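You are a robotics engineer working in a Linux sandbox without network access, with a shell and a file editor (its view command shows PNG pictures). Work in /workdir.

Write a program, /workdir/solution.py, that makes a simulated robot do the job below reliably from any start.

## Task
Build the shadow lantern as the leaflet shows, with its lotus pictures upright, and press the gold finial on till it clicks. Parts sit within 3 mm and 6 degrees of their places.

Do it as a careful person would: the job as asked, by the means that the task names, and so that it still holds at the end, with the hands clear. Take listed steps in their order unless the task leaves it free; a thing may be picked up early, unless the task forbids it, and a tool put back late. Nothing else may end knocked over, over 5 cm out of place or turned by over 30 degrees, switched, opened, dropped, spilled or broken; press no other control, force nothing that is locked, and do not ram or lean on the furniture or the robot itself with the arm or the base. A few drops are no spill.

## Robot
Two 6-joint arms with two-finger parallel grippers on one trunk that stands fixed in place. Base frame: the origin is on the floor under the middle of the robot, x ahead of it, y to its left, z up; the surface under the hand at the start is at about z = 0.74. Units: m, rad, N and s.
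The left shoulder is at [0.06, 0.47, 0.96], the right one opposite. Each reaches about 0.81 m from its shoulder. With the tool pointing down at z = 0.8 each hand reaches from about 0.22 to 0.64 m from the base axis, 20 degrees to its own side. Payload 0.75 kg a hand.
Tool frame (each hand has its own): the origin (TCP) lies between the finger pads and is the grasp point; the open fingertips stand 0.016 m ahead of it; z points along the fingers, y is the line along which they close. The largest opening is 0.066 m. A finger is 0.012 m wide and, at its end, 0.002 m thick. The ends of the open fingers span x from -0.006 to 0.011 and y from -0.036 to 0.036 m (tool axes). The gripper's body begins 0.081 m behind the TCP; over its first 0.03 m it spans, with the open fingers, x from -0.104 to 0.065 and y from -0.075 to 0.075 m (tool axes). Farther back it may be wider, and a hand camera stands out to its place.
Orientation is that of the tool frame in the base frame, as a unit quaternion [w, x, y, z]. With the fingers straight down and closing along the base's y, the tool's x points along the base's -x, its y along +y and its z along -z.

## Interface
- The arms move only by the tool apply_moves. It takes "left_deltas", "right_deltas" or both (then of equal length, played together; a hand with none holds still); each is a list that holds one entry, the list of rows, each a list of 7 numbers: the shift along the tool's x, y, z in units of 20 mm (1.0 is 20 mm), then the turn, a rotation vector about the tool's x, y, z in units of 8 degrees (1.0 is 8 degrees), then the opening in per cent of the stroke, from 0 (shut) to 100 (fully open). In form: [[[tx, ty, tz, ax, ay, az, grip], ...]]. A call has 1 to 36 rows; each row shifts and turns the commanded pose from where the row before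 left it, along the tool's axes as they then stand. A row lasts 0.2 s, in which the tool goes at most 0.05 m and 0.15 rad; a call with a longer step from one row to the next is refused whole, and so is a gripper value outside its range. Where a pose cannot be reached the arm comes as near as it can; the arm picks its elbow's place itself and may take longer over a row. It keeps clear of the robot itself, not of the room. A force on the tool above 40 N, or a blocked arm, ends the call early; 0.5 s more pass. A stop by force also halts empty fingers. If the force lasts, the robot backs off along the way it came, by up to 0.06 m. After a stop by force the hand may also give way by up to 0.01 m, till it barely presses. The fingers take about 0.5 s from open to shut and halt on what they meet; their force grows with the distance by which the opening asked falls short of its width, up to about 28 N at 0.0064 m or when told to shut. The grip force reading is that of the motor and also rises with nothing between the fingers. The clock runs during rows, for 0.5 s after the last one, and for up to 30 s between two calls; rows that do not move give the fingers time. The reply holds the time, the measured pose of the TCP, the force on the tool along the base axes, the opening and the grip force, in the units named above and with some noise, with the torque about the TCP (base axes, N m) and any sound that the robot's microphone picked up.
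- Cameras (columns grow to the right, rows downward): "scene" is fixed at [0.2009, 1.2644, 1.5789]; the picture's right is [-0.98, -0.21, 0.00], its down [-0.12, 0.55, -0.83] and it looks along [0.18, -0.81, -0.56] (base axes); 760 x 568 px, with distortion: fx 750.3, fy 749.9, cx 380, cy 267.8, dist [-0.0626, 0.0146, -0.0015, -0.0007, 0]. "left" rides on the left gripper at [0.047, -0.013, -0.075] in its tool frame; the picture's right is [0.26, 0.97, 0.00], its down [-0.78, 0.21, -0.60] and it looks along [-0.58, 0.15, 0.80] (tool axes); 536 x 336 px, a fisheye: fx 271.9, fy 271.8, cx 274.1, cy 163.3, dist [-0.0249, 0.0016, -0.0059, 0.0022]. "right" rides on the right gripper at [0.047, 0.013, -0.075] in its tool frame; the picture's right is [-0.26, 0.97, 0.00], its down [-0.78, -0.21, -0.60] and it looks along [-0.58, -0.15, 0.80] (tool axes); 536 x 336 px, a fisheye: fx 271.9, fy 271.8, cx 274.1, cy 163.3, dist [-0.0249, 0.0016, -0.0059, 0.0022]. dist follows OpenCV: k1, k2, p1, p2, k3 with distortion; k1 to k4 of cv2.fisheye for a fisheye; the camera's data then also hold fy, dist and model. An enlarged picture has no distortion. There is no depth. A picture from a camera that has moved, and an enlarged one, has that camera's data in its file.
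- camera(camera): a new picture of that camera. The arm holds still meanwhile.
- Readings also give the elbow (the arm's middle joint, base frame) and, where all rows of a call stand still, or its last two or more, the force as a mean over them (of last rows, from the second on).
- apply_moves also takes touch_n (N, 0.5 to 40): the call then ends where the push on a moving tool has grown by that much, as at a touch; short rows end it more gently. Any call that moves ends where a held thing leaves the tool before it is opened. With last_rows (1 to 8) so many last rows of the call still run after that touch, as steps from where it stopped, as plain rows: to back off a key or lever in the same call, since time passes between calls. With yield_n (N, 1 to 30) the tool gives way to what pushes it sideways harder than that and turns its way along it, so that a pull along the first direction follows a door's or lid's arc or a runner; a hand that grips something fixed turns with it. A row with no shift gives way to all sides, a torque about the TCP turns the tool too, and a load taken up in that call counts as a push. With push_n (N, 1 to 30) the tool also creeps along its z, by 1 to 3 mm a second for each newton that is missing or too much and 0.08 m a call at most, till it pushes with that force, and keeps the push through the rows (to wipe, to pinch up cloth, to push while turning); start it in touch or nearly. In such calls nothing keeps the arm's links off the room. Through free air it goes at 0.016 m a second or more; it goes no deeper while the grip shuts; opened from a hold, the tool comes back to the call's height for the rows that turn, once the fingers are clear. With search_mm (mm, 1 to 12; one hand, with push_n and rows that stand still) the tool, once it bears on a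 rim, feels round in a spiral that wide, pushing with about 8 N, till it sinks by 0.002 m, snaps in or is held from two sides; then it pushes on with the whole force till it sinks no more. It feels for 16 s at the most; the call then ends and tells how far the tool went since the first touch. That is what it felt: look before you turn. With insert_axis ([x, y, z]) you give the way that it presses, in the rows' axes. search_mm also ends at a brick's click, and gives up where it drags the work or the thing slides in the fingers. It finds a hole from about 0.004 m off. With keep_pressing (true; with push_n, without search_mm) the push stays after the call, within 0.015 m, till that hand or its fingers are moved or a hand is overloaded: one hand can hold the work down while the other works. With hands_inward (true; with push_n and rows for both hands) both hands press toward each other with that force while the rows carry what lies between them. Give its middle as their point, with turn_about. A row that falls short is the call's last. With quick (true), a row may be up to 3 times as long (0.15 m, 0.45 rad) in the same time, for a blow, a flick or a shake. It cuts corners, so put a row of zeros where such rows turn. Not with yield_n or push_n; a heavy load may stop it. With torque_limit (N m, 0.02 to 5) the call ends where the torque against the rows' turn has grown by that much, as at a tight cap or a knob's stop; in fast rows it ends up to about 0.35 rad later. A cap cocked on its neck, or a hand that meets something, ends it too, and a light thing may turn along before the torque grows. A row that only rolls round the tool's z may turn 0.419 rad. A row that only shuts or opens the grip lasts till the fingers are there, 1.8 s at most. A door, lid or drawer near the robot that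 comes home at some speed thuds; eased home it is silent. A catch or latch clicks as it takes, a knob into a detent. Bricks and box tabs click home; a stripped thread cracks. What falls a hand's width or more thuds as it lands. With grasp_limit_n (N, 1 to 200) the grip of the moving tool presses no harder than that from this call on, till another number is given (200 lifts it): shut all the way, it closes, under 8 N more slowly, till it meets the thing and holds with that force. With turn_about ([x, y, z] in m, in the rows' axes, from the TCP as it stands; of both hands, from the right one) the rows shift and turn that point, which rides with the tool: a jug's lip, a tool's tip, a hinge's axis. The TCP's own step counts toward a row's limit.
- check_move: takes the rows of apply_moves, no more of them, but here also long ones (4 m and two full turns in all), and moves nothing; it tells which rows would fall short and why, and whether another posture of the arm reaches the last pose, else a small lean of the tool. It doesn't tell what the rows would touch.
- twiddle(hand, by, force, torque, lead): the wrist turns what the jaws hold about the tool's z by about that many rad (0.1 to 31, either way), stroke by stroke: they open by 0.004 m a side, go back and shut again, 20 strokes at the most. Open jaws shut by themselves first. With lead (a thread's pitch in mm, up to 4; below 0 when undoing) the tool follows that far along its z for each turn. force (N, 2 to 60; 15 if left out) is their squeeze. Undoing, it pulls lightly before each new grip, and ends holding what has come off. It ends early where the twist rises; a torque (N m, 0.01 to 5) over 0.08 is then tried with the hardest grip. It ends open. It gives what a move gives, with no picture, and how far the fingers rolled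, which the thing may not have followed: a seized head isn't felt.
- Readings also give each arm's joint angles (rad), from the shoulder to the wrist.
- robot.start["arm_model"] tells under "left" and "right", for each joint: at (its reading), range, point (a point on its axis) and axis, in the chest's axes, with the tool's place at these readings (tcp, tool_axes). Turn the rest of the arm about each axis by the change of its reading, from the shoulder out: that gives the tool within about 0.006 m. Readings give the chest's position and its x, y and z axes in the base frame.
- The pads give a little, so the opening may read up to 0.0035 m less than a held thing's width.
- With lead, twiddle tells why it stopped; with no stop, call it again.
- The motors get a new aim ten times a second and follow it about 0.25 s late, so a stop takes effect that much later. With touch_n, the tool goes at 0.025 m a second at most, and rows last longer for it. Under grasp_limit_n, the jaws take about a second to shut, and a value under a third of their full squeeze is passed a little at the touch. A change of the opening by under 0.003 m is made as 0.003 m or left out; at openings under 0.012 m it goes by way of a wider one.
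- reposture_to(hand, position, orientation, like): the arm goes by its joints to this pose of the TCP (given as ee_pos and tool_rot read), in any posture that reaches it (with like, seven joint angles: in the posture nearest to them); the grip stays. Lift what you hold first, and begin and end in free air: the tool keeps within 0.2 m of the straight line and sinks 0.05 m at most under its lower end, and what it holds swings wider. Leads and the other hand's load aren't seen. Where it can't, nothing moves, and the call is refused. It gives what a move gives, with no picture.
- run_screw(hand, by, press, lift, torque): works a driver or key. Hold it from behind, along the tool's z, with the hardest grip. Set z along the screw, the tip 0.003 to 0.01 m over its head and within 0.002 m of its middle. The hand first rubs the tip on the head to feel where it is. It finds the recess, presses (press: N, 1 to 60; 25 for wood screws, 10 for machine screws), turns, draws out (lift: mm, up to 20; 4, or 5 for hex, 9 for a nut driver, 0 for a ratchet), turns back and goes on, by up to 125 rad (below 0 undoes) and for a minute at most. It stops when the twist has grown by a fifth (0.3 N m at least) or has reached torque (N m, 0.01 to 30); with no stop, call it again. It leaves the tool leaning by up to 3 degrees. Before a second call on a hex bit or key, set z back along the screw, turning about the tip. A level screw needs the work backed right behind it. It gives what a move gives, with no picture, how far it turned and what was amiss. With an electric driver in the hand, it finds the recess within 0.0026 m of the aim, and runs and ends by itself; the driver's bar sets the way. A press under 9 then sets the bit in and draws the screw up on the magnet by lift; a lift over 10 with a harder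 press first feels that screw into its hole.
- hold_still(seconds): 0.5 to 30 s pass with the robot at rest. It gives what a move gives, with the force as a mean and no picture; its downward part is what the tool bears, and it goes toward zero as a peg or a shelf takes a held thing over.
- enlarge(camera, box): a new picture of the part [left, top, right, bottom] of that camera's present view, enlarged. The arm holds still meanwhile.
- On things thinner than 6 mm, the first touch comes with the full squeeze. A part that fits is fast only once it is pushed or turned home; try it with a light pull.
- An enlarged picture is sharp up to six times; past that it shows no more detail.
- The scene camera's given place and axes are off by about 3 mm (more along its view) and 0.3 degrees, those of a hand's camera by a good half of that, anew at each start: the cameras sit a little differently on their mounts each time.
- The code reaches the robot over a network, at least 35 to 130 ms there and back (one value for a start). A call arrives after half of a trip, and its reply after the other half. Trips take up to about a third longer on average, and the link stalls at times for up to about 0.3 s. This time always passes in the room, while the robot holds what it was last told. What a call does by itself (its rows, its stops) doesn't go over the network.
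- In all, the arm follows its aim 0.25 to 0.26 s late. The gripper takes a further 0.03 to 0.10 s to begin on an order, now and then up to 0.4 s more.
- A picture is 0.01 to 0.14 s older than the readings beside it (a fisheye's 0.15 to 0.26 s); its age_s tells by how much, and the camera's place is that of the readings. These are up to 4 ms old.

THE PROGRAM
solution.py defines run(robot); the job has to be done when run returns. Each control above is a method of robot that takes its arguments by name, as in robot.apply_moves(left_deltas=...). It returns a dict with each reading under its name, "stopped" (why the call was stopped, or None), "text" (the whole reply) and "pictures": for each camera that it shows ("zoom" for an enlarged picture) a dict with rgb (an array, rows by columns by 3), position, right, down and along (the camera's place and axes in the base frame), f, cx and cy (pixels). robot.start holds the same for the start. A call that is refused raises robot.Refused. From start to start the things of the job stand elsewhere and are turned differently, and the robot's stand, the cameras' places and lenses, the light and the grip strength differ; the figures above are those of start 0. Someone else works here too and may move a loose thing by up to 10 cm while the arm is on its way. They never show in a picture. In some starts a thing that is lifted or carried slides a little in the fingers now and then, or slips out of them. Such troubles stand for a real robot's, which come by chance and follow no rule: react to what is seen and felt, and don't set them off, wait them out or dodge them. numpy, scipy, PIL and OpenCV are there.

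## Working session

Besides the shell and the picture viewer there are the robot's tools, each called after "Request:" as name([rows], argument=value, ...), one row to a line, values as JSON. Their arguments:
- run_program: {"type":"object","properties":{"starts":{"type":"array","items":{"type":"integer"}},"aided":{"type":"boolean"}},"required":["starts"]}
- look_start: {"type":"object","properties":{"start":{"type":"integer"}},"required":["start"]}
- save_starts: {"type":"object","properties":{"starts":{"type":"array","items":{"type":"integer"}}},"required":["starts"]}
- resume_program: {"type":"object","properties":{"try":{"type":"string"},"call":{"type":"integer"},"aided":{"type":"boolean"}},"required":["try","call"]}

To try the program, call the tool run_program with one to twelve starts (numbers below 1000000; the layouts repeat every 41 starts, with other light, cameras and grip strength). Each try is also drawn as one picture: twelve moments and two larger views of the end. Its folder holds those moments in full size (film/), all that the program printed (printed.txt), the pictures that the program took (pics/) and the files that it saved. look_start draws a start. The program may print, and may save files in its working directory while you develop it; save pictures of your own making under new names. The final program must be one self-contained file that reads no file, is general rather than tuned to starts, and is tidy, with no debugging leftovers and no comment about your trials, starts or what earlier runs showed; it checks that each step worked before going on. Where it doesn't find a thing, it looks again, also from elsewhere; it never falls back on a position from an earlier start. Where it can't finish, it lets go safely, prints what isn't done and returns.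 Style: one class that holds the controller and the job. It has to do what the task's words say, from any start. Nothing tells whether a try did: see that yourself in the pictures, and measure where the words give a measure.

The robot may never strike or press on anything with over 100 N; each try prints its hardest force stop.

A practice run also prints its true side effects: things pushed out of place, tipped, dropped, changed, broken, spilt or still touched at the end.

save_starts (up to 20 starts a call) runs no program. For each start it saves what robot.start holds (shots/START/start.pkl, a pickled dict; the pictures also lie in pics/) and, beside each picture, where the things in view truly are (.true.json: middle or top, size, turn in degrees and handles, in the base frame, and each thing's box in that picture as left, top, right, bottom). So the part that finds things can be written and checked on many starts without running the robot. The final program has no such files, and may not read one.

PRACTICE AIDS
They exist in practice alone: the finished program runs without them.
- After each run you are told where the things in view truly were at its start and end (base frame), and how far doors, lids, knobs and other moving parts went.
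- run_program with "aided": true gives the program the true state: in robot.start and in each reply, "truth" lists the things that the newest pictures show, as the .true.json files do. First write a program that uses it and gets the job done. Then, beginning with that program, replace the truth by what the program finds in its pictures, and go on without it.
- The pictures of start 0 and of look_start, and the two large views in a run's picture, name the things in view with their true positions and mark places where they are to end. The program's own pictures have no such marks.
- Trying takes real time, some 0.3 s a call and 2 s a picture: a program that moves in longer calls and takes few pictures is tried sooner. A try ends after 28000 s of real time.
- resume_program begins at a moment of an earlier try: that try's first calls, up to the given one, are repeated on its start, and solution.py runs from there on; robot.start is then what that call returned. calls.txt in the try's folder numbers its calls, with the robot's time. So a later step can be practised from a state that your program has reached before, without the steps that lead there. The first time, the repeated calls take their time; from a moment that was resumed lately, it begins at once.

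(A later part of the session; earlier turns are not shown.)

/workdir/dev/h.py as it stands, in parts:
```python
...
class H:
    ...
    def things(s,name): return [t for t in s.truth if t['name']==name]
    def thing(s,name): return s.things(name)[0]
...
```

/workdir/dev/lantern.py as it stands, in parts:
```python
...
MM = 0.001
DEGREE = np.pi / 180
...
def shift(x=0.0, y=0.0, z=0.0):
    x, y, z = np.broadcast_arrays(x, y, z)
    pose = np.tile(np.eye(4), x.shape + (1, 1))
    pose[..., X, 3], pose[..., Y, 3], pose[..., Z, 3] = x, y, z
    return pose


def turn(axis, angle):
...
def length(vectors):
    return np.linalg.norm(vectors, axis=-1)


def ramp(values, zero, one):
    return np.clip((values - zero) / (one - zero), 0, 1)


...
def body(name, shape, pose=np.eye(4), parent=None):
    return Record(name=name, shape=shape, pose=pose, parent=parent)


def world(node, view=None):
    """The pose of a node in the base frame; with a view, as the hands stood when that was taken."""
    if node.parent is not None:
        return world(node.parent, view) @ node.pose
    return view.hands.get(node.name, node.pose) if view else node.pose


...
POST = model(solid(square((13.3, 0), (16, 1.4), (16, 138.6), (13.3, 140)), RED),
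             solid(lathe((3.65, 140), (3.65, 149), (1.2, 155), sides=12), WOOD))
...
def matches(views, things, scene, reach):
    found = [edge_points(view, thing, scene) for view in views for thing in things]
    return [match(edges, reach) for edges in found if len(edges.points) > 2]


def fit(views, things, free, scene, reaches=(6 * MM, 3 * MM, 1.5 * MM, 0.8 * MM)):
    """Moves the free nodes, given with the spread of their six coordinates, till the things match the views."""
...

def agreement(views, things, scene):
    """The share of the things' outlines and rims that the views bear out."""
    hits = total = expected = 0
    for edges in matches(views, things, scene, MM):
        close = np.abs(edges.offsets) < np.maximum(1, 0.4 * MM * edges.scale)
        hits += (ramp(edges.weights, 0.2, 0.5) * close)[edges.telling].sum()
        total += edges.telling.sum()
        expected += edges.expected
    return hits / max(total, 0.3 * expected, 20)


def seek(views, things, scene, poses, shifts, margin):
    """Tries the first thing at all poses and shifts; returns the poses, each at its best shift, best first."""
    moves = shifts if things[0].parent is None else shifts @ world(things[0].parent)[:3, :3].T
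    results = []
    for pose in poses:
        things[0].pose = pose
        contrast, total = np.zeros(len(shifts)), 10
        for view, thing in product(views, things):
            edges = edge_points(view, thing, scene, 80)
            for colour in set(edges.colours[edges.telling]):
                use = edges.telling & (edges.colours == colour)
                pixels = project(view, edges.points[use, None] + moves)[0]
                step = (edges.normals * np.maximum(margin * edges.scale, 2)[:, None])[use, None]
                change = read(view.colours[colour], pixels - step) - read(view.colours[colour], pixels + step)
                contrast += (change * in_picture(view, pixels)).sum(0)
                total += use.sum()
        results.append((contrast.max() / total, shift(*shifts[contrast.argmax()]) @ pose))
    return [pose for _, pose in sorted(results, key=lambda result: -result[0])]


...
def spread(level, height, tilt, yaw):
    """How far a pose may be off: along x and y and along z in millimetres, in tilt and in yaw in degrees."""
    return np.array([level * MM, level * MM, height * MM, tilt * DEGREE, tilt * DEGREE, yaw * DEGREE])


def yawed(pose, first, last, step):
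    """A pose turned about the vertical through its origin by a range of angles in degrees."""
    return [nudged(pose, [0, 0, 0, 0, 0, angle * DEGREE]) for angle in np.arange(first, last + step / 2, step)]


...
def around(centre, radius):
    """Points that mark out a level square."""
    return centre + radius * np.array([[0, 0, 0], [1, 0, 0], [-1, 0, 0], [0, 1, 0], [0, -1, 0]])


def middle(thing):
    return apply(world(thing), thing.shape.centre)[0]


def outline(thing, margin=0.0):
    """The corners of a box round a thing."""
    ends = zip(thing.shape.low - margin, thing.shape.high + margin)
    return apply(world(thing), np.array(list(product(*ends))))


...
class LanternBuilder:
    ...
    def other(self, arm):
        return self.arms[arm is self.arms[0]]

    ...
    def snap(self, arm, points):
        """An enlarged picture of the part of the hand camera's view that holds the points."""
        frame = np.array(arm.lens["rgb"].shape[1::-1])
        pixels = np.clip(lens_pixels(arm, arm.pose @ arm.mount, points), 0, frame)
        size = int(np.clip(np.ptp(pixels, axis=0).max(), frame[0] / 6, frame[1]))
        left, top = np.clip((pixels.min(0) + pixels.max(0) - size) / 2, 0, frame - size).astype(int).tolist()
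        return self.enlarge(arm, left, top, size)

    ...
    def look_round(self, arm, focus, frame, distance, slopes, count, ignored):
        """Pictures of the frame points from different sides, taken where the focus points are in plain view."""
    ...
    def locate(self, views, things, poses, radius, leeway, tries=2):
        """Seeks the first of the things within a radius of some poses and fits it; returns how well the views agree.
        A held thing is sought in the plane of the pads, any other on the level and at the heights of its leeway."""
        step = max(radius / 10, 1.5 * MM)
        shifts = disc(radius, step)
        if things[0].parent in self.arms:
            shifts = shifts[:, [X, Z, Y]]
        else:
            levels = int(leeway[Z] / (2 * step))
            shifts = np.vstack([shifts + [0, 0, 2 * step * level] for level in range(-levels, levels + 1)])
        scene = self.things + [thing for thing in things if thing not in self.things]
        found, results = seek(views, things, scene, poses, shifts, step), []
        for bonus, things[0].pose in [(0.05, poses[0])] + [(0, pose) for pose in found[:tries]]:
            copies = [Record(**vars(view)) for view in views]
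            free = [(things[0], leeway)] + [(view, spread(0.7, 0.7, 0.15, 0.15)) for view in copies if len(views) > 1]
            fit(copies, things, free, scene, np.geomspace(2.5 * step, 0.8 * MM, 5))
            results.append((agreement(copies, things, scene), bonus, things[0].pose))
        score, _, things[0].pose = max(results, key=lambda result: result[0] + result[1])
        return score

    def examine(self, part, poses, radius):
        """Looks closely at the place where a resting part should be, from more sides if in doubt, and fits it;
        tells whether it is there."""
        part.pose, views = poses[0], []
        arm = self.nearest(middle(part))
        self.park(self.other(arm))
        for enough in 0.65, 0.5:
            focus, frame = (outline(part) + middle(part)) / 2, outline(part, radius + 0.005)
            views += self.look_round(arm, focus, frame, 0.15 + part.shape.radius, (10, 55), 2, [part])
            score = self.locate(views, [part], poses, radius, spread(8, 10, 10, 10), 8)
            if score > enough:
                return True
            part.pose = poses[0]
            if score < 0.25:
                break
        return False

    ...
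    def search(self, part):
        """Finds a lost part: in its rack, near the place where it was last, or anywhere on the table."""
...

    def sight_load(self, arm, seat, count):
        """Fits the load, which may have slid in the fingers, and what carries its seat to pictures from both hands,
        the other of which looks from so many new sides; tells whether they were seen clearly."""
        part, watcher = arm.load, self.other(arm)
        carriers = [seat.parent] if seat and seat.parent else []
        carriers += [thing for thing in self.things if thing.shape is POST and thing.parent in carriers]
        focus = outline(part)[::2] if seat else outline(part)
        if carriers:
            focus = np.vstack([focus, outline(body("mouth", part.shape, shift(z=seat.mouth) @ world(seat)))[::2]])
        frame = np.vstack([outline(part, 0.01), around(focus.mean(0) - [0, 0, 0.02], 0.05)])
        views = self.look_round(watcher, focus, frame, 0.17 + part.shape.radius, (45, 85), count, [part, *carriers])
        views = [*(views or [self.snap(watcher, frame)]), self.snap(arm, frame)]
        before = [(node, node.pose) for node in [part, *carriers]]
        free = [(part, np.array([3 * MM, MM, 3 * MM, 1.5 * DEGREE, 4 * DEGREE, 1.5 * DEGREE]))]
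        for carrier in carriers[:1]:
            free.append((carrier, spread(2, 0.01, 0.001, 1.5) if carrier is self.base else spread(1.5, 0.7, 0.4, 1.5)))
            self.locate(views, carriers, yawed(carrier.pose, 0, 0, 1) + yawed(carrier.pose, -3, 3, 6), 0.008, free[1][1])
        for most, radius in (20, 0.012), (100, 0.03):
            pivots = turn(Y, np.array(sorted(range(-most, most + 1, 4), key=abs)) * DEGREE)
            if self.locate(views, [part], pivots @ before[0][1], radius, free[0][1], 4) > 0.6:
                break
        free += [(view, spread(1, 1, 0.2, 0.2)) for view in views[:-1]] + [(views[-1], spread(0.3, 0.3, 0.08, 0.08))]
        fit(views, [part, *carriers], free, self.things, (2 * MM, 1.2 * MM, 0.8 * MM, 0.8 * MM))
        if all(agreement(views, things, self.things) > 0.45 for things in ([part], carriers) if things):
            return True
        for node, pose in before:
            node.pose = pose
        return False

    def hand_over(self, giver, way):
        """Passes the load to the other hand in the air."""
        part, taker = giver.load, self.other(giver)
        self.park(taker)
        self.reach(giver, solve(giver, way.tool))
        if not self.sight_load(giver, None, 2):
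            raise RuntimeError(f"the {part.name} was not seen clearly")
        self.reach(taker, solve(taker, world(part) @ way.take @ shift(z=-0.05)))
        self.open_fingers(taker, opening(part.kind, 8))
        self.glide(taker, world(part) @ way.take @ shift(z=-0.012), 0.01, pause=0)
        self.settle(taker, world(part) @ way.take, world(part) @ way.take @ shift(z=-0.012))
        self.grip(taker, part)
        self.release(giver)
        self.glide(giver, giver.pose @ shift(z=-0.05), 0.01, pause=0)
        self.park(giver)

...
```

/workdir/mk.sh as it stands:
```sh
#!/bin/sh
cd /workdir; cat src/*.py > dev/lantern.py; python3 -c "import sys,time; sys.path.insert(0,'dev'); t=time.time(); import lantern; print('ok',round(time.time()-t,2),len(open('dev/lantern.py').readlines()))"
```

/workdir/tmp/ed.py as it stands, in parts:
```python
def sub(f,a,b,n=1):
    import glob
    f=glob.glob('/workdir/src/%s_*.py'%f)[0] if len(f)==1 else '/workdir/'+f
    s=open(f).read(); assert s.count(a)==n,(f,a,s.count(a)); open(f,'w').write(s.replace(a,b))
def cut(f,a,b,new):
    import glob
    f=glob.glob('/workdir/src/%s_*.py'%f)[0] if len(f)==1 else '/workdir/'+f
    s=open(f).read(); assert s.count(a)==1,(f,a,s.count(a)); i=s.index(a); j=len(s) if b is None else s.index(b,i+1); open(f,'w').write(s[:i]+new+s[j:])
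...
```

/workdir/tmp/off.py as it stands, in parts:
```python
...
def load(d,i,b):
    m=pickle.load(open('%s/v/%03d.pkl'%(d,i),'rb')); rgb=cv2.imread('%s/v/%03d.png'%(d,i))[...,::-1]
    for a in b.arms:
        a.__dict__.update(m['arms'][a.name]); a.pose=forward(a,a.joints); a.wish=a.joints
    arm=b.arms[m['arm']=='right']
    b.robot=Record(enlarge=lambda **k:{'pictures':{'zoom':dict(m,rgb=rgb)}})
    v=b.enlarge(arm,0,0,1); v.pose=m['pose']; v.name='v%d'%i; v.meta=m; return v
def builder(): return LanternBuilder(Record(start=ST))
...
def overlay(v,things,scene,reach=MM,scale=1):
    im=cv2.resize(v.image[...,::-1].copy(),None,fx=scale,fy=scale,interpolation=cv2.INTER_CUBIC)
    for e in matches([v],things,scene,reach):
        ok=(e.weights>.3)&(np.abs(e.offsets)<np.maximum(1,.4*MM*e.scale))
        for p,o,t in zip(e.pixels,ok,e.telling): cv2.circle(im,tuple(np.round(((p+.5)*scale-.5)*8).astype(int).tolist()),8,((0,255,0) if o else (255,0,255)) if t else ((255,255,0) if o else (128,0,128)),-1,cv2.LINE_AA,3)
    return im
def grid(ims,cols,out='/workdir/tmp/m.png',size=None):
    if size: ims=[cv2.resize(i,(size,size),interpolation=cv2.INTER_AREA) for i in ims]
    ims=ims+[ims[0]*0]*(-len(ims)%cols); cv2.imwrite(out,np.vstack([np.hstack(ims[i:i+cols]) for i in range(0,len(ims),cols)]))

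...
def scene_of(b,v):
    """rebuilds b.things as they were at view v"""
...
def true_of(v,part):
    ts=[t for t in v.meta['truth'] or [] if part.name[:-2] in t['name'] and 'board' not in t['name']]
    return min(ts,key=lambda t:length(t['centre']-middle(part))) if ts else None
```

```bash
cd /workdir/tmp && cat ed.py | head -30 && cat > e11.py <<'EOF'
from ed import *
cut('g','    def sight_load(','    def hand_over(','''    def fit_load(self, views, part, carriers):
        """Fits a load, which may have slid in the fingers, and what carries its seat to some views, the last of
        them from the hand that holds it; tells whether they were seen clearly."""
        before = [(node, node.pose) for node in [part, *carriers]]
        free = [(part, np.array([3 * MM, MM, 3 * MM, 1.5 * DEGREE, 4 * DEGREE, 1.5 * DEGREE]))]
        for carrier in carriers[:1]:
            free.append((carrier, spread(2, 0.01, 0.001, 1.5) if carrier is self.base else spread(1.5, 0.7, 0.4, 1.5)))
            self.locate(views, carriers, yawed(carrier.pose, 0, 0, 1) + yawed(carrier.pose, -3, 3, 6), 0.008, free[1][1])
        for most, radius in (20, 0.012), (100, 0.03):
            pivots = turn(Y, np.array(sorted(range(-most, most + 1, 4), key=abs)) * DEGREE)
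            if self.locate(views, [part], pivots @ before[0][1], radius, free[0][1], 4) > 0.6:
                break
        free += [(view, spread(1, 1, 0.2, 0.2)) for view in views[:-1]] + [(views[-1], spread(0.3, 0.3, 0.08, 0.08))]
        fit(views, [part, *carriers], free, self.things, (2 * MM, 1.2 * MM, 0.8 * MM, 0.8 * MM))
        if all(agreement(views, things, self.things) > 0.45 for things in ([part], carriers) if things):
            return True
        for node, pose in before:
            node.pose = pose
        return False

    def sight_load(self, arm, seat, count):
        """Looks at the load and its seat with both hands, the free one from so many new sides."""
        part, watcher = arm.load, self.other(arm)
        carriers = [seat.parent] if seat and seat.parent else []
        carriers += [thing for thing in self.things if thing.shape is POST and thing.parent in carriers]
        focus = outline(part)[::2] if seat else outline(part)
        if carriers:
            focus = np.vstack([focus, outline(body("mouth", part.shape, shift(z=seat.mouth) @ world(seat)))[::2]])
        frame = np.vstack([outline(part, 0.01), around(focus.mean(0) - [0, 0, 0.02], 0.05)])
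        views = self.look_round(watcher, focus, frame, 0.17 + part.shape.radius, (45, 85), count, [part, *carriers])
        return self.fit_load([*(views or [self.snap(watcher, frame)]), self.snap(arm, frame)], part, carriers)

''')
EOF
python3 e11.py && cd .. && ./mk.sh && cat > tmp/sl.py <<'EOF'
from off import *
import re
from multiprocessing import Pool
def cases(pat):
    out=[]
    for d in sorted(glob.glob('/workdir/runs/'+pat)):
        last=None
        for l in open(d+'/log.txt'):
            m=re.search(r"agree (tea light \d|drum 1|post \d|panel \d|roof 1|finial 1) \S+ (\[.*\])",l)
            if m: last=(m.group(1),[int(x[1:]) for x in eval(m.group(2))])
            m=re.search(r" sight_load (left|right) (.*?) ->",l)
            if m and last: out.append((d,last[0],last[1],m.group(1),m.group(2))); last=None
    return out
def one(c,show=False):
    d,name,idx,hand,seat=c; b=builder(); views=[load(d,i,b) for i in idx]; P=scene_of(b,views[-1]); part=P[name]
    carriers=[] if seat in('None','stand') else [P['roof 1'] if seat=='finial' else b.base]
    carriers+=[t for t in b.things if t.shape is POST and t.parent in carriers]
    t0=time.process_time(); before=part.pose; ok=b.fit_load(views,part,carriers); cpu=time.process_time()-t0
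    t=true_of(views[-1],part); ref=carriers[0] if carriers else b.base
    tb=[x for v in views for x in v.meta['truth'] if x['name']==('lantern base' if ref is b.base else 'lantern roof')]
    if not tb or not t: e=np.zeros(3); dt=0
    else:
        e=(middle(part)-middle(ref)-(np.array(t['centre'])-tb[-1]['centre']))*1e3; dt=np.degrees(np.arccos(world(part)[Z,Z].clip(-1,1)))-t['tilt']
    per=[(round(agreement([v],[part],b.things),2)) for v in views]; perc=[round(agreement([v],carriers,b.things),2) for v in views] if carriers else []
    if show: return [overlay(v,[part,*carriers],b.things) for v in views]
    return c,ok,e,dt,agreement(views,[part],b.things),agreement(views,carriers,b.things) if carriers else 1,per,perc,cpu
if __name__=='__main__':
    C=cases(sys.argv[1]); C=[c for c in C if re.search(sys.argv[2],c[1])] if len(sys.argv)>2 else C
    R=Pool(2).map(one,C,4); pickle.dump(R,open('sl.pkl','wb'))
    for c,ok,e,dt,a,ac,per,perc,cpu in R:
        if not ok or length(e)>(2.8 if c[4] not in('None','stand') else 5) or abs(dt)>2.2: print(c[0][-7:],c[1],c[2],c[4][:4],'OK' if ok else 'FAIL',e,'dt %.1f a %.2f c %.2f'%(dt,a,ac),np.array(per).tolist(),np.array(perc).tolist())
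    for n in 2,3:
        S=[r for r in R if len(r[0][2])==n and r[1] and r[0][4] not in('None','stand')]
        if S: print(n,'views',len(S),'err median %.2f 90%% %.2f'%tuple(np.percentile([length(r[2]) for r in S],[50,90])),'agree 5%% %.2f'%np.percentile([r[4] for r in S],5),'cpu %.1f'%np.mean([r[-1] for r in S]))
EOF
cd tmp && time OMP_NUM_THREADS=1 OPENBLAS_NUM_THREADS=1 python3 sl.py '032_*'
```

```text
def sub(f,a,b,n=1):
    import glob
    f=glob.glob('/workdir/src/%s_*.py'%f)[0] if len(f)==1 else '/workdir/'+f
    s=open(f).read(); assert s.count(a)==n,(f,a,s.count(a)); open(f,'w').write(s.replace(a,b))
def cut(f,a,b,new):
    import glob
    f=glob.glob('/workdir/src/%s_*.py'%f)[0] if len(f)==1 else '/workdir/'+f
    s=open(f).read(); assert s.count(a)==1,(f,a,s.count(a)); i=s.index(a); j=len(s) if b is None else s.index(b,i+1); open(f,'w').write(s[:i]+new+s[j:])
def add(f,new):
    import glob
    open(glob.glob('/workdir/src/%s_*.py'%f)[0],'a').write(new)
ok 0.45 1582
start11 post 2 [114, 115] post OK [ 8.3  1.1 -1.3] dt 1.8 a 0.81 c 0.77 [0.64, 0.75] [0.77, 0.0]
start11 post 2 [122, 123] post FAIL [ 0.4 -0.6 -0.6] dt 0.2 a 0.81 c 0.10 [1.0, 0.63] [0.1, 0.0]
start11 panel 1 [181, 182] pane FAIL [ 0.5 -1.2 -0.9] dt -0.8 a 0.31 c 0.10 [0.15, 0.49] [0.08, 0.16]
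start11 panel 2 [198, 199] pane OK [-3.3  0.5  0.6] dt 0.6 a 0.76 c 0.60 [0.42, 0.88] [0.6, 0.39]
start11 roof 1 [215, 216, 217] fini OK [0. 0. 0.] dt 86.6 a 0.66 c 0.66 [0.0, 0.66, 0.0] [0.0, 0.66, 0.0]
start11 roof 1 [218, 219] fini OK [0. 0. 0.] dt 79.1 a 0.68 c 0.68 [0.68, 0.0] [0.68, 0.0]
_start2 tea light 1 [61, 62] tea  OK [ 1.2 -0.5  6. ] dt 0.9 a 0.72 c 0.89 [0.59, 0.8] [0.88, 0.91]
_start2 panel 3 [140, 141] pane OK [ 0.6  5.  -0.9] dt 0.3 a 0.69 c 0.85 [0.68, 0.32] [0.84, 0.86]
_start2 panel 4 [159, 160] pane FAIL [-2.1 -0.4  0.1] dt 0.2 a 0.49 c 0.40 [0.0, 0.49] [0.57, 0.22]
_start2 panel 1 [169, 170] pane OK [ 4.8  0.8 -2.2] dt 3.5 a 0.81 c 0.79 [1.0, 0.48] [0.83, 0.20000000298023224]
_start2 panel 1 [171, 172] pane OK [ -4.8   2.1 -10.6] dt 8.1 a 0.65 c 0.64 [0.63, 0.66] [0.81, 0.21]
_start2 panel 1 [173, 174, 175] pane OK [ 3.6  1.  -7.1] dt -0.3 a 0.68 c 0.55 [0.8, 0.46, 0.78] [0.56, 0.53, 0.0]
_start2 panel 1 [179, 180, 181] pane FAIL [1.8 0.2 0.1] dt 0.1 a 0.71 c 0.20 [0.68, 0.72, 0.77] [0.3, 0.14, 0.0]
_start2 panel 1 [189, 190] pane OK [-7.   3.4 -0.3] dt -0.7 a 0.85 c 0.54 [0.67, 0.75] [0.33, 0.98]
_start2 panel 1 [199, 200] pane OK [10.5 -2.1  1. ] dt 0.4 a 0.61 c 0.47 [0.13, 0.84] [0.59, 0.02]
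_start2 panel 1 [209, 210] pane OK [-1.2  2.5 -0.4] dt 0.4 a 0.49 c 0.73 [0.52, 0.23000000417232513] [0.66, 0.95]
_start2 roof 1 [234, 235] roof FAIL [ 0.3 -0.6  0.4] dt 0.1 a 0.65 c 0.33 [0.47, 0.88] [0.42, 0.15]
_start4 tea light 1 [61, 62] tea  OK [ 0.   1.2 -1.4] dt 8.3 a 0.60 c 0.85 [0.24, 0.83] [0.83, 0.86]
_start4 roof 1 [192, 193, 194] roof FAIL [-1.  -0.2  0.1] dt 0.4 a 0.37 c 0.31 [0.5, 0.24, 0.34] [0.11, 0.42, 0.0]
_start4 roof 1 [200, 201] roof FAIL [-1.  -0.8  0.3] dt 0.3 a 0.71 c 0.40 [0.37, 0.95] [0.48, 0.18]
_start4 roof 1 [210, 211] fini FAIL [0. 0. 0.] dt 0.2 a 0.19 c 0.19 [0.41, 0.0] [0.41, 0.0]
_start5 tea light 1 [78, 79] tea  OK [1.5 0.9 2.4] dt -0.7 a 0.71 c 0.67 [0.85, 0.57] [1.0, 0.19]
_start5 tea light 2 [90, 91] tea  OK [-0.5  0.6 -1.3] dt 4.1 a 0.66 c 0.82 [0.02, 0.87] [0.85, 0.77]
_start5 tea light 2 [98, 99] tea  OK [-0.8  2.4 -2.8] dt 15.5 a 0.64 c 0.79 [0.0, 0.85] [0.79, 0.8]
_start5 tea light 2 [106, 107] tea  OK [-1.8  0.1 -2.1] dt 4.5 a 0.63 c 0.78 [0.02, 0.9] [0.77, 0.82]
_start5 panel 3 [182, 183] pane OK [-4.5  0.8  0.2] dt -0.6 a 0.93 c 0.74 [0.93, 0.93] [0.62, 0.92]
_start5 panel 3 [184, 185, 186] pane OK [-4.6 -0.2 -0.6] dt -0.7 a 0.58 c 0.51 [0.8, 0.01, 0.88] [0.79, 0.07, 0.79]
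_start5 panel 3 [187, 188] pane OK [ 1.9  2.6 -0.3] dt -0.8 a 0.71 c 0.80 [0.61, 0.81] [0.71, 0.91]
_start5 panel 3 [189, 190, 191] pane OK [ 2.6  2.2 -1.1] dt -0.6 a 0.56 c 0.78 [0.29, 0.41, 0.92] [0.78, 0.73, 0.89]
_start5 panel 3 [192, 193] pane OK [-5.9 -0.4  0. ] dt 0.9 a 0.92 c 0.68 [0.92, 0.91] [0.46, 0.92]
_start5 panel 3 [194, 195, 196] pane OK [-7.1 -0.3  1.2] dt -1.9 a 0.67 c 0.46 [0.99, 0.08, 0.79] [0.62, 0.07, 0.84]
_start5 panel 3 [197, 198] pane OK [-1.8  1.9  2.5] dt 0.2 a 0.73 c 0.60 [0.56, 0.86] [0.65, 0.53]
_start5 panel 3 [199, 200, 201] pane OK [-0.5  2.4  3.8] dt 0.0 a 0.70 c 0.68 [0.52, 0.55, 0.92] [0.75, 0.39, 0.88]
_start5 panel 3 [202, 203] pane OK [-3.5 -0.1 -1.5] dt -0.2 a 0.71 c 0.64 [0.83, 0.56] [0.33, 0.86]
_start5 panel 3 [209, 210] pane OK [ 2.5  0.1 -2.7] dt 0.3 a 0.55 c 0.77 [0.56, 0.54] [0.66, 0.94]
_start5 panel 3 [211, 212, 213] pane FAIL [ 2.   0.8 -3.3] dt 0.4 a 0.21 c 0.87 [0.12, 0.03, 0.42] [0.9, 0.76, 0.6499999761581421]
_start5 panel 3 [219, 220, 221] pane FAIL [-1.  -0.2  0.3] dt 0.2 a 0.30 c 0.13 [0.22, 0.28, 0.39] [0.15, 0.06, 0.56]
_start5 panel 3 [227, 228] pane OK [-2.7 -0.1  1.8] dt 0.5 a 0.75 c 0.81 [0.67, 0.86] [0.82, 0.20000000298023224]
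_start5 panel 3 [229, 230] pane OK [-1.1 -2.5  1.2] dt 0.5 a 0.69 c 0.78 [0.48, 0.81] [0.65, 0.92]
_start5 panel 4 [242, 243] pane FAIL [-0.2 -1.   0.7] dt 0.2 a 0.68 c 0.20 [0.61, 0.81] [0.31, 0.04]
_start5 panel 4 [244, 245] pane FAIL [0.2 0.4 0.6] dt 0.3 a 0.58 c 0.18 [0.03, 0.64] [0.18, 0.19]
_start5 panel 1 [251, 252, 253] pane OK [-3.3  1.4  0.3] dt 0.7 a 0.68 c 0.63 [0.58, 0.7, 0.73] [0.45, 0.9, 0.44]
_start5 panel 1 [254, 255] pane OK [-3.6  0.8 -0.3] dt -0.7 a 0.87 c 0.75 [0.82, 0.95] [0.74, 0.62]
_start5 panel 2 [263, 264, 265] pane OK [-0.   0.4  5.4] dt -1.0 a 0.59 c 0.70 [0.52, 0.68, 0.47] [0.78, 0.68, 0.20000000298023224]
_start5 panel 2 [271, 272] pane OK [ 6.5  3.3 -0.7] dt -0.5 a 0.58 c 0.48 [0.59, 0.53] [0.51, 0.0]
_start5 panel 2 [279, 280] pane OK [-2.5  2.1  0.6] dt 1.1 a 0.67 c 0.63 [0.63, 0.76] [0.64, 0.59]
_start5 panel 2 [286, 287] pane FAIL [ 1.7  1.  -2.7] dt 0.2 a 0.45 c 0.05 [0.03, 0.86] [0.05, 0.0]
_start5 roof 1 [299, 300] roof FAIL [-0.1  1.2 -0.9] dt 0.4 a 0.34 c 0.19 [0.48, 0.17] [0.34, 0.03]
_start5 roof 1 [314, 315] fini OK [0. 0. 0.] dt 61.6 a 0.60 c 0.60 [0.6, 0.0] [0.6, 0.0]
_start9 panel 4 [155, 156] pane FAIL [-2.4  0.  -0.9] dt 0.1 a 0.32 c 0.62 [0.0, 0.66] [0.45, 0.79]
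_start9 panel 1 [168, 169] pane OK [ 1.5  0.6 -3.9] dt 0.9 a 0.97 c 0.58 [0.96, 0.99] [0.7, 0.23]
_start9 panel 1 [170, 171] pane OK [ 2.5  0.1 -2.1] dt -0.7 a 0.62 c 0.70 [0.0, 0.62] [0.69, 0.73]
_start9 roof 1 [192, 193] roof FAIL [ 1.2  1.  -0.7] dt 0.3 a 0.32 c 0.05 [0.32, 0.3] [0.03, 0.08]
2 views 115 err median 1.38 90% 3.79 agree 5% 0.59 cpu 0.8
3 views 107 err median 1.01 90% 2.24 agree 5% 0.57 cpu 1.2
real	2m15.098s
user	4m21.968s
sys	0m3.476s
```

```bash
cd /workdir/tmp && cat > e12.py <<'EOF'
from ed import *
cut('b','def agreement(','def seek(','''def agreement(views, things, scene):
    """The share of the things' outlines and rims that the views bear out; no view outweighs the others."""
    counts = np.zeros((len(views), 3))
    for count, view in zip(counts, views):
        for edges in matches([view], things, scene, MM):
            close = np.abs(edges.offsets) < np.maximum(1, 0.4 * MM * edges.scale)
            count += (ramp(edges.weights, 0.2, 0.5) * close)[edges.telling].sum(), edges.telling.sum(), edges.expected
    hits, total, expected = 60 / np.maximum(counts[:, 1], 60) @ counts
    return hits / max(total, 0.3 * expected, 20)


''')
cut('d','        found, results = seek(','    def examine(','''        found, results = seek(views, things, scene, poses, shifts, max(step, 2.5 * MM)), []
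        for things[0].pose, reach, bonus in [(poses[0], 1.5 * MM, 0.1)] + [(pose, 2.5 * step + MM, 0) for pose in found[:tries]]:
            copies = [Record(**vars(view)) for view in views]
            free = [(things[0], leeway)] + [(view, spread(0.7, 0.7, 0.15, 0.15)) for view in copies if len(views) > 1]
            fit(copies, things, free, scene, np.geomspace(reach, 0.8 * MM, 5))
            results.append((agreement(copies, things, scene), bonus, things[0].pose))
        score, _, things[0].pose = max(results, key=lambda result: result[0] + result[1])
        return score

''')
sub('tmp/sl.py',"if m: last=","if m and not (last and last[0]=='finial 1' and m.group(1)=='roof 1'): last=")
sub('tmp/sl.py',"            m=re.search(r\" sight_load","            if 'check_seat' in l: last=None\n            m=re.search(r\" sight_load")
sub('tmp/sl.py',"np.array(per).tolist(),np.array(perc).tolist()","(np.array(per)*100).astype(int),(np.array(perc)*100).astype(int)")
EOF
python3 e12.py && ../mk.sh && export OMP_NUM_THREADS=1 OPENBLAS_NUM_THREADS=1 && python3 sl.py '032_*'
```

```text
ok 0.34 1582
start11 post 2 [114, 115] post OK [ 8.9  1.3 -1.3] dt 0.3 a 0.79 c 0.77 [55 77] [77  0]
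start11 roof 1 [208, 209] roof FAIL [-0.   0.5 -0.2] dt 0.2 a 0.81 c 0.46 [73 90] [90 14]
start11 finial 1 [218, 219] fini FAIL [ 0.6 -0.3  0.1] dt 0.3 a 0.56 c 0.21 [66 45] [40  3]
_start2 tea light 2 [51, 52] tea  FAIL [ 0.1  0.3 -0.4] dt 0.2 a 0.39 c 0.78 [ 3 64] [86 69]
_start2 tea light 1 [61, 62] tea  OK [ 1.2 -0.5  6. ] dt 0.9 a 0.69 c 0.89 [59 80] [87 91]
_start2 post 3 [115, 116] post OK [0.1 0.1 5.1] dt 0.3 a 0.74 c 0.86 [95 53] [88 83]
_start2 panel 3 [140, 141] pane OK [ 0.6  5.  -0.9] dt 0.3 a 0.68 c 0.85 [69 32] [84 86]
_start2 panel 3 [145, 146] pane OK [ 0.7  3.2 -4.2] dt 5.7 a 0.82 c 0.71 [72 93] [72 50]
_start2 panel 3 [147, 148] pane OK [ 1.7  6.2 -1.4] dt 6.1 a 0.85 c 0.82 [86 25] [90 74]
_start2 panel 4 [159, 160] pane FAIL [-2.1 -0.4  0.1] dt 0.2 a 0.50 c 0.34 [ 0 50] [51 22]
_start2 panel 1 [171, 172] pane OK [-9.6  7.4 -1. ] dt -0.9 a 0.50 c 0.57 [48 50] [67 26]
_start2 panel 1 [176, 177, 178] pane OK [-3.1  2.5 -0.4] dt 0.4 a 0.71 c 0.50 [79 52 83] [39 39 75]
_start2 panel 1 [179, 180, 181] pane FAIL [1.8 0.2 0.1] dt 0.1 a 0.73 c 0.23 [68 76 77] [31 15  0]
_start2 panel 1 [184, 185, 186] pane OK [1.9 1.7 1.2] dt 0.3 a 0.57 c 0.53 [72 43 56] [49 56  0]
_start2 panel 1 [189, 190] pane OK [-7.1  3.5 -0.3] dt -0.7 a 0.84 c 0.62 [70 77] [33 98]
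_start2 panel 1 [199, 200] pane FAIL [-0.2 -0.1 -0.5] dt 0.1 a 0.39 c 0.48 [45 11] [68  0]
_start2 panel 1 [201, 202, 203] pane OK [ 9.1 -2.   0.5] dt 0.5 a 0.86 c 0.62 [85 95 69] [50 78  0]
_start2 roof 1 [234, 235] roof FAIL [ 0.3 -0.6  0.4] dt 0.1 a 0.86 c 0.35 [76 88] [46 15]
_start4 panel 4 [161, 162] pane FAIL [ 0.5 -0.3  0.4] dt 0.2 a 0.78 c 0.34 [67 90] [50  9]
_start4 roof 1 [192, 193, 194] roof FAIL [-1.  -0.2  0.1] dt 0.4 a 0.36 c 0.28 [49 25 34] [11 42  0]
_start4 roof 1 [200, 201] roof FAIL [-1.  -0.8  0.3] dt 0.3 a 0.68 c 0.34 [38 98] [48 18]
_start4 finial 1 [207, 208, 209] fini FAIL [ 0.5  1.  -0.7] dt -0.8 a 0.58 c 0.44 [37 42 95] [57 49  6]
_start4 finial 1 [210, 211] fini FAIL [ 0.7 -0.9 -0.1] dt 0.5 a 0.86 c 0.23 [93 78] [52  0]
_start5 tea light 1 [78, 79] tea  OK [1.5 1.  2.3] dt -0.4 a 0.70 c 0.59 [85 55] [98 19]
_start5 panel 3 [182, 183] pane OK [-3.6  0.7  1.2] dt -0.2 a 0.88 c 0.79 [98 78] [66 92]
_start5 panel 3 [184, 185, 186] pane OK [-4.7 -0.2 -0.6] dt -0.7 a 0.56 c 0.54 [80  1 88] [78  7 79]
_start5 panel 3 [189, 190, 191] pane OK [-8.1  0.4 -0.7] dt -0.7 a 0.65 c 0.62 [32 68 93] [80 71 34]
_start5 panel 3 [192, 193] pane OK [-3.5  0.2 -0.9] dt -0.3 a 0.94 c 0.65 [97 91] [38 91]
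_start5 panel 3 [194, 195, 196] pane FAIL [-7.1  0.1 -0.3] dt -1.8 a 0.50 c 0.08 [67  9 74] [ 9  6 10]
_start5 panel 3 [197, 198] pane OK [-9.   0.6  3.3] dt -1.1 a 0.57 c 0.68 [33 82] [55 82]
_start5 panel 3 [199, 200, 201] pane OK [-0.6  2.3  2.1] dt -0.1 a 0.64 c 0.71 [61 39 92] [80 43 88]
_start5 panel 3 [202, 203] pane OK [-6.1 -0.5 -0.8] dt 0.7 a 0.72 c 0.54 [88 56] [34 74]
_start5 panel 3 [209, 210] pane OK [ 2.8  0.5 -2.3] dt 2.3 a 0.71 c 0.78 [54 87] [65 92]
_start5 panel 3 [227, 228] pane OK [-2.7 -0.1  1.9] dt 0.5 a 0.76 c 0.80 [69 84] [82 20]
_start5 panel 3 [229, 230] pane OK [-1.2 -2.5  1.2] dt 0.5 a 0.72 c 0.79 [53 81] [66 92]
_start5 panel 4 [242, 243] pane FAIL [-0.2 -1.   0.7] dt 0.2 a 0.60 c 0.19 [43 77] [28  5]
_start5 panel 4 [244, 245] pane FAIL [0.2 0.4 0.6] dt 0.3 a 0.60 c 0.18 [ 8 64] [18 19]
_start5 panel 1 [251, 252, 253] pane OK [-3.3  1.4  0.3] dt 0.7 a 0.68 c 0.64 [57 71 75] [45 89 44]
_start5 panel 1 [254, 255] pane OK [-3.5  0.8 -0.3] dt -0.6 a 0.88 c 0.75 [84 91] [75 62]
_start5 panel 2 [271, 272] pane OK [-3.   0.2 -1.3] dt -0.6 a 0.57 c 0.65 [35 87] [60 18]
_start5 panel 2 [279, 280] pane OK [-3.3  2.3 -0.7] dt 1.0 a 0.76 c 0.66 [55 96] [70 59]
_start5 panel 2 [286, 287] pane FAIL [ 1.7  1.  -2.7] dt 0.2 a 0.45 c 0.09 [ 4 85] [9 0]
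_start5 roof 1 [299, 300] roof FAIL [-0.1  1.2 -0.9] dt 0.4 a 0.37 c 0.16 [64 10] [33  4]
_start9 post 2 [93, 94] post OK [ 3.7  0.  -0.4] dt 3.1 a 0.93 c 0.73 [98 88] [55 98]
_start9 panel 1 [168, 169] pane OK [ 1.5  0.6 -3.9] dt 0.8 a 0.98 c 0.55 [97 99] [71 23]
_start9 panel 1 [170, 171] pane OK [ 2.6  0.3 -1.7] dt -0.7 a 0.66 c 0.70 [ 0 66] [68 73]
_start9 roof 1 [192, 193] roof FAIL [ 1.2  1.  -0.7] dt 0.3 a 0.33 c 0.05 [34 32] [3 7]
_start9 finial 1 [199, 200, 201] fini FAIL [ 0.5 -1.7  1.3] dt -2.4 a 0.35 c 0.36 [15  0 88] [ 0 53 64]
_start9 finial 1 [202, 203] fini OK [-3.3 -1.  -0.2] dt 0.3 a 0.81 c 0.46 [87 76] [76 15]
2 views 113 err median 1.40 90% 3.99 agree 5% 0.51 cpu 0.9
3 views 106 err median 1.10 90% 2.53 agree 5% 0.57 cpu 1.2
```

```bash
cd /workdir/tmp && cat > sv.py <<'EOF'
from sl import *
C=cases('*' if len(sys.argv)<2 else sys.argv[1]+'_*'); ims=[]
for a in sys.argv[2:]:
    s,i=a.split(':'); c=[c for c in C if c[0].endswith('start'+s) and int(i) in c[2]][0]; r=one(c,True); ims+=r+[r[0]*0]*(3-len(r))
grid(ims,3,size=480)
EOF
python3 sv.py 032 2:201 9:199 4:192
```

```text
(no output)
```

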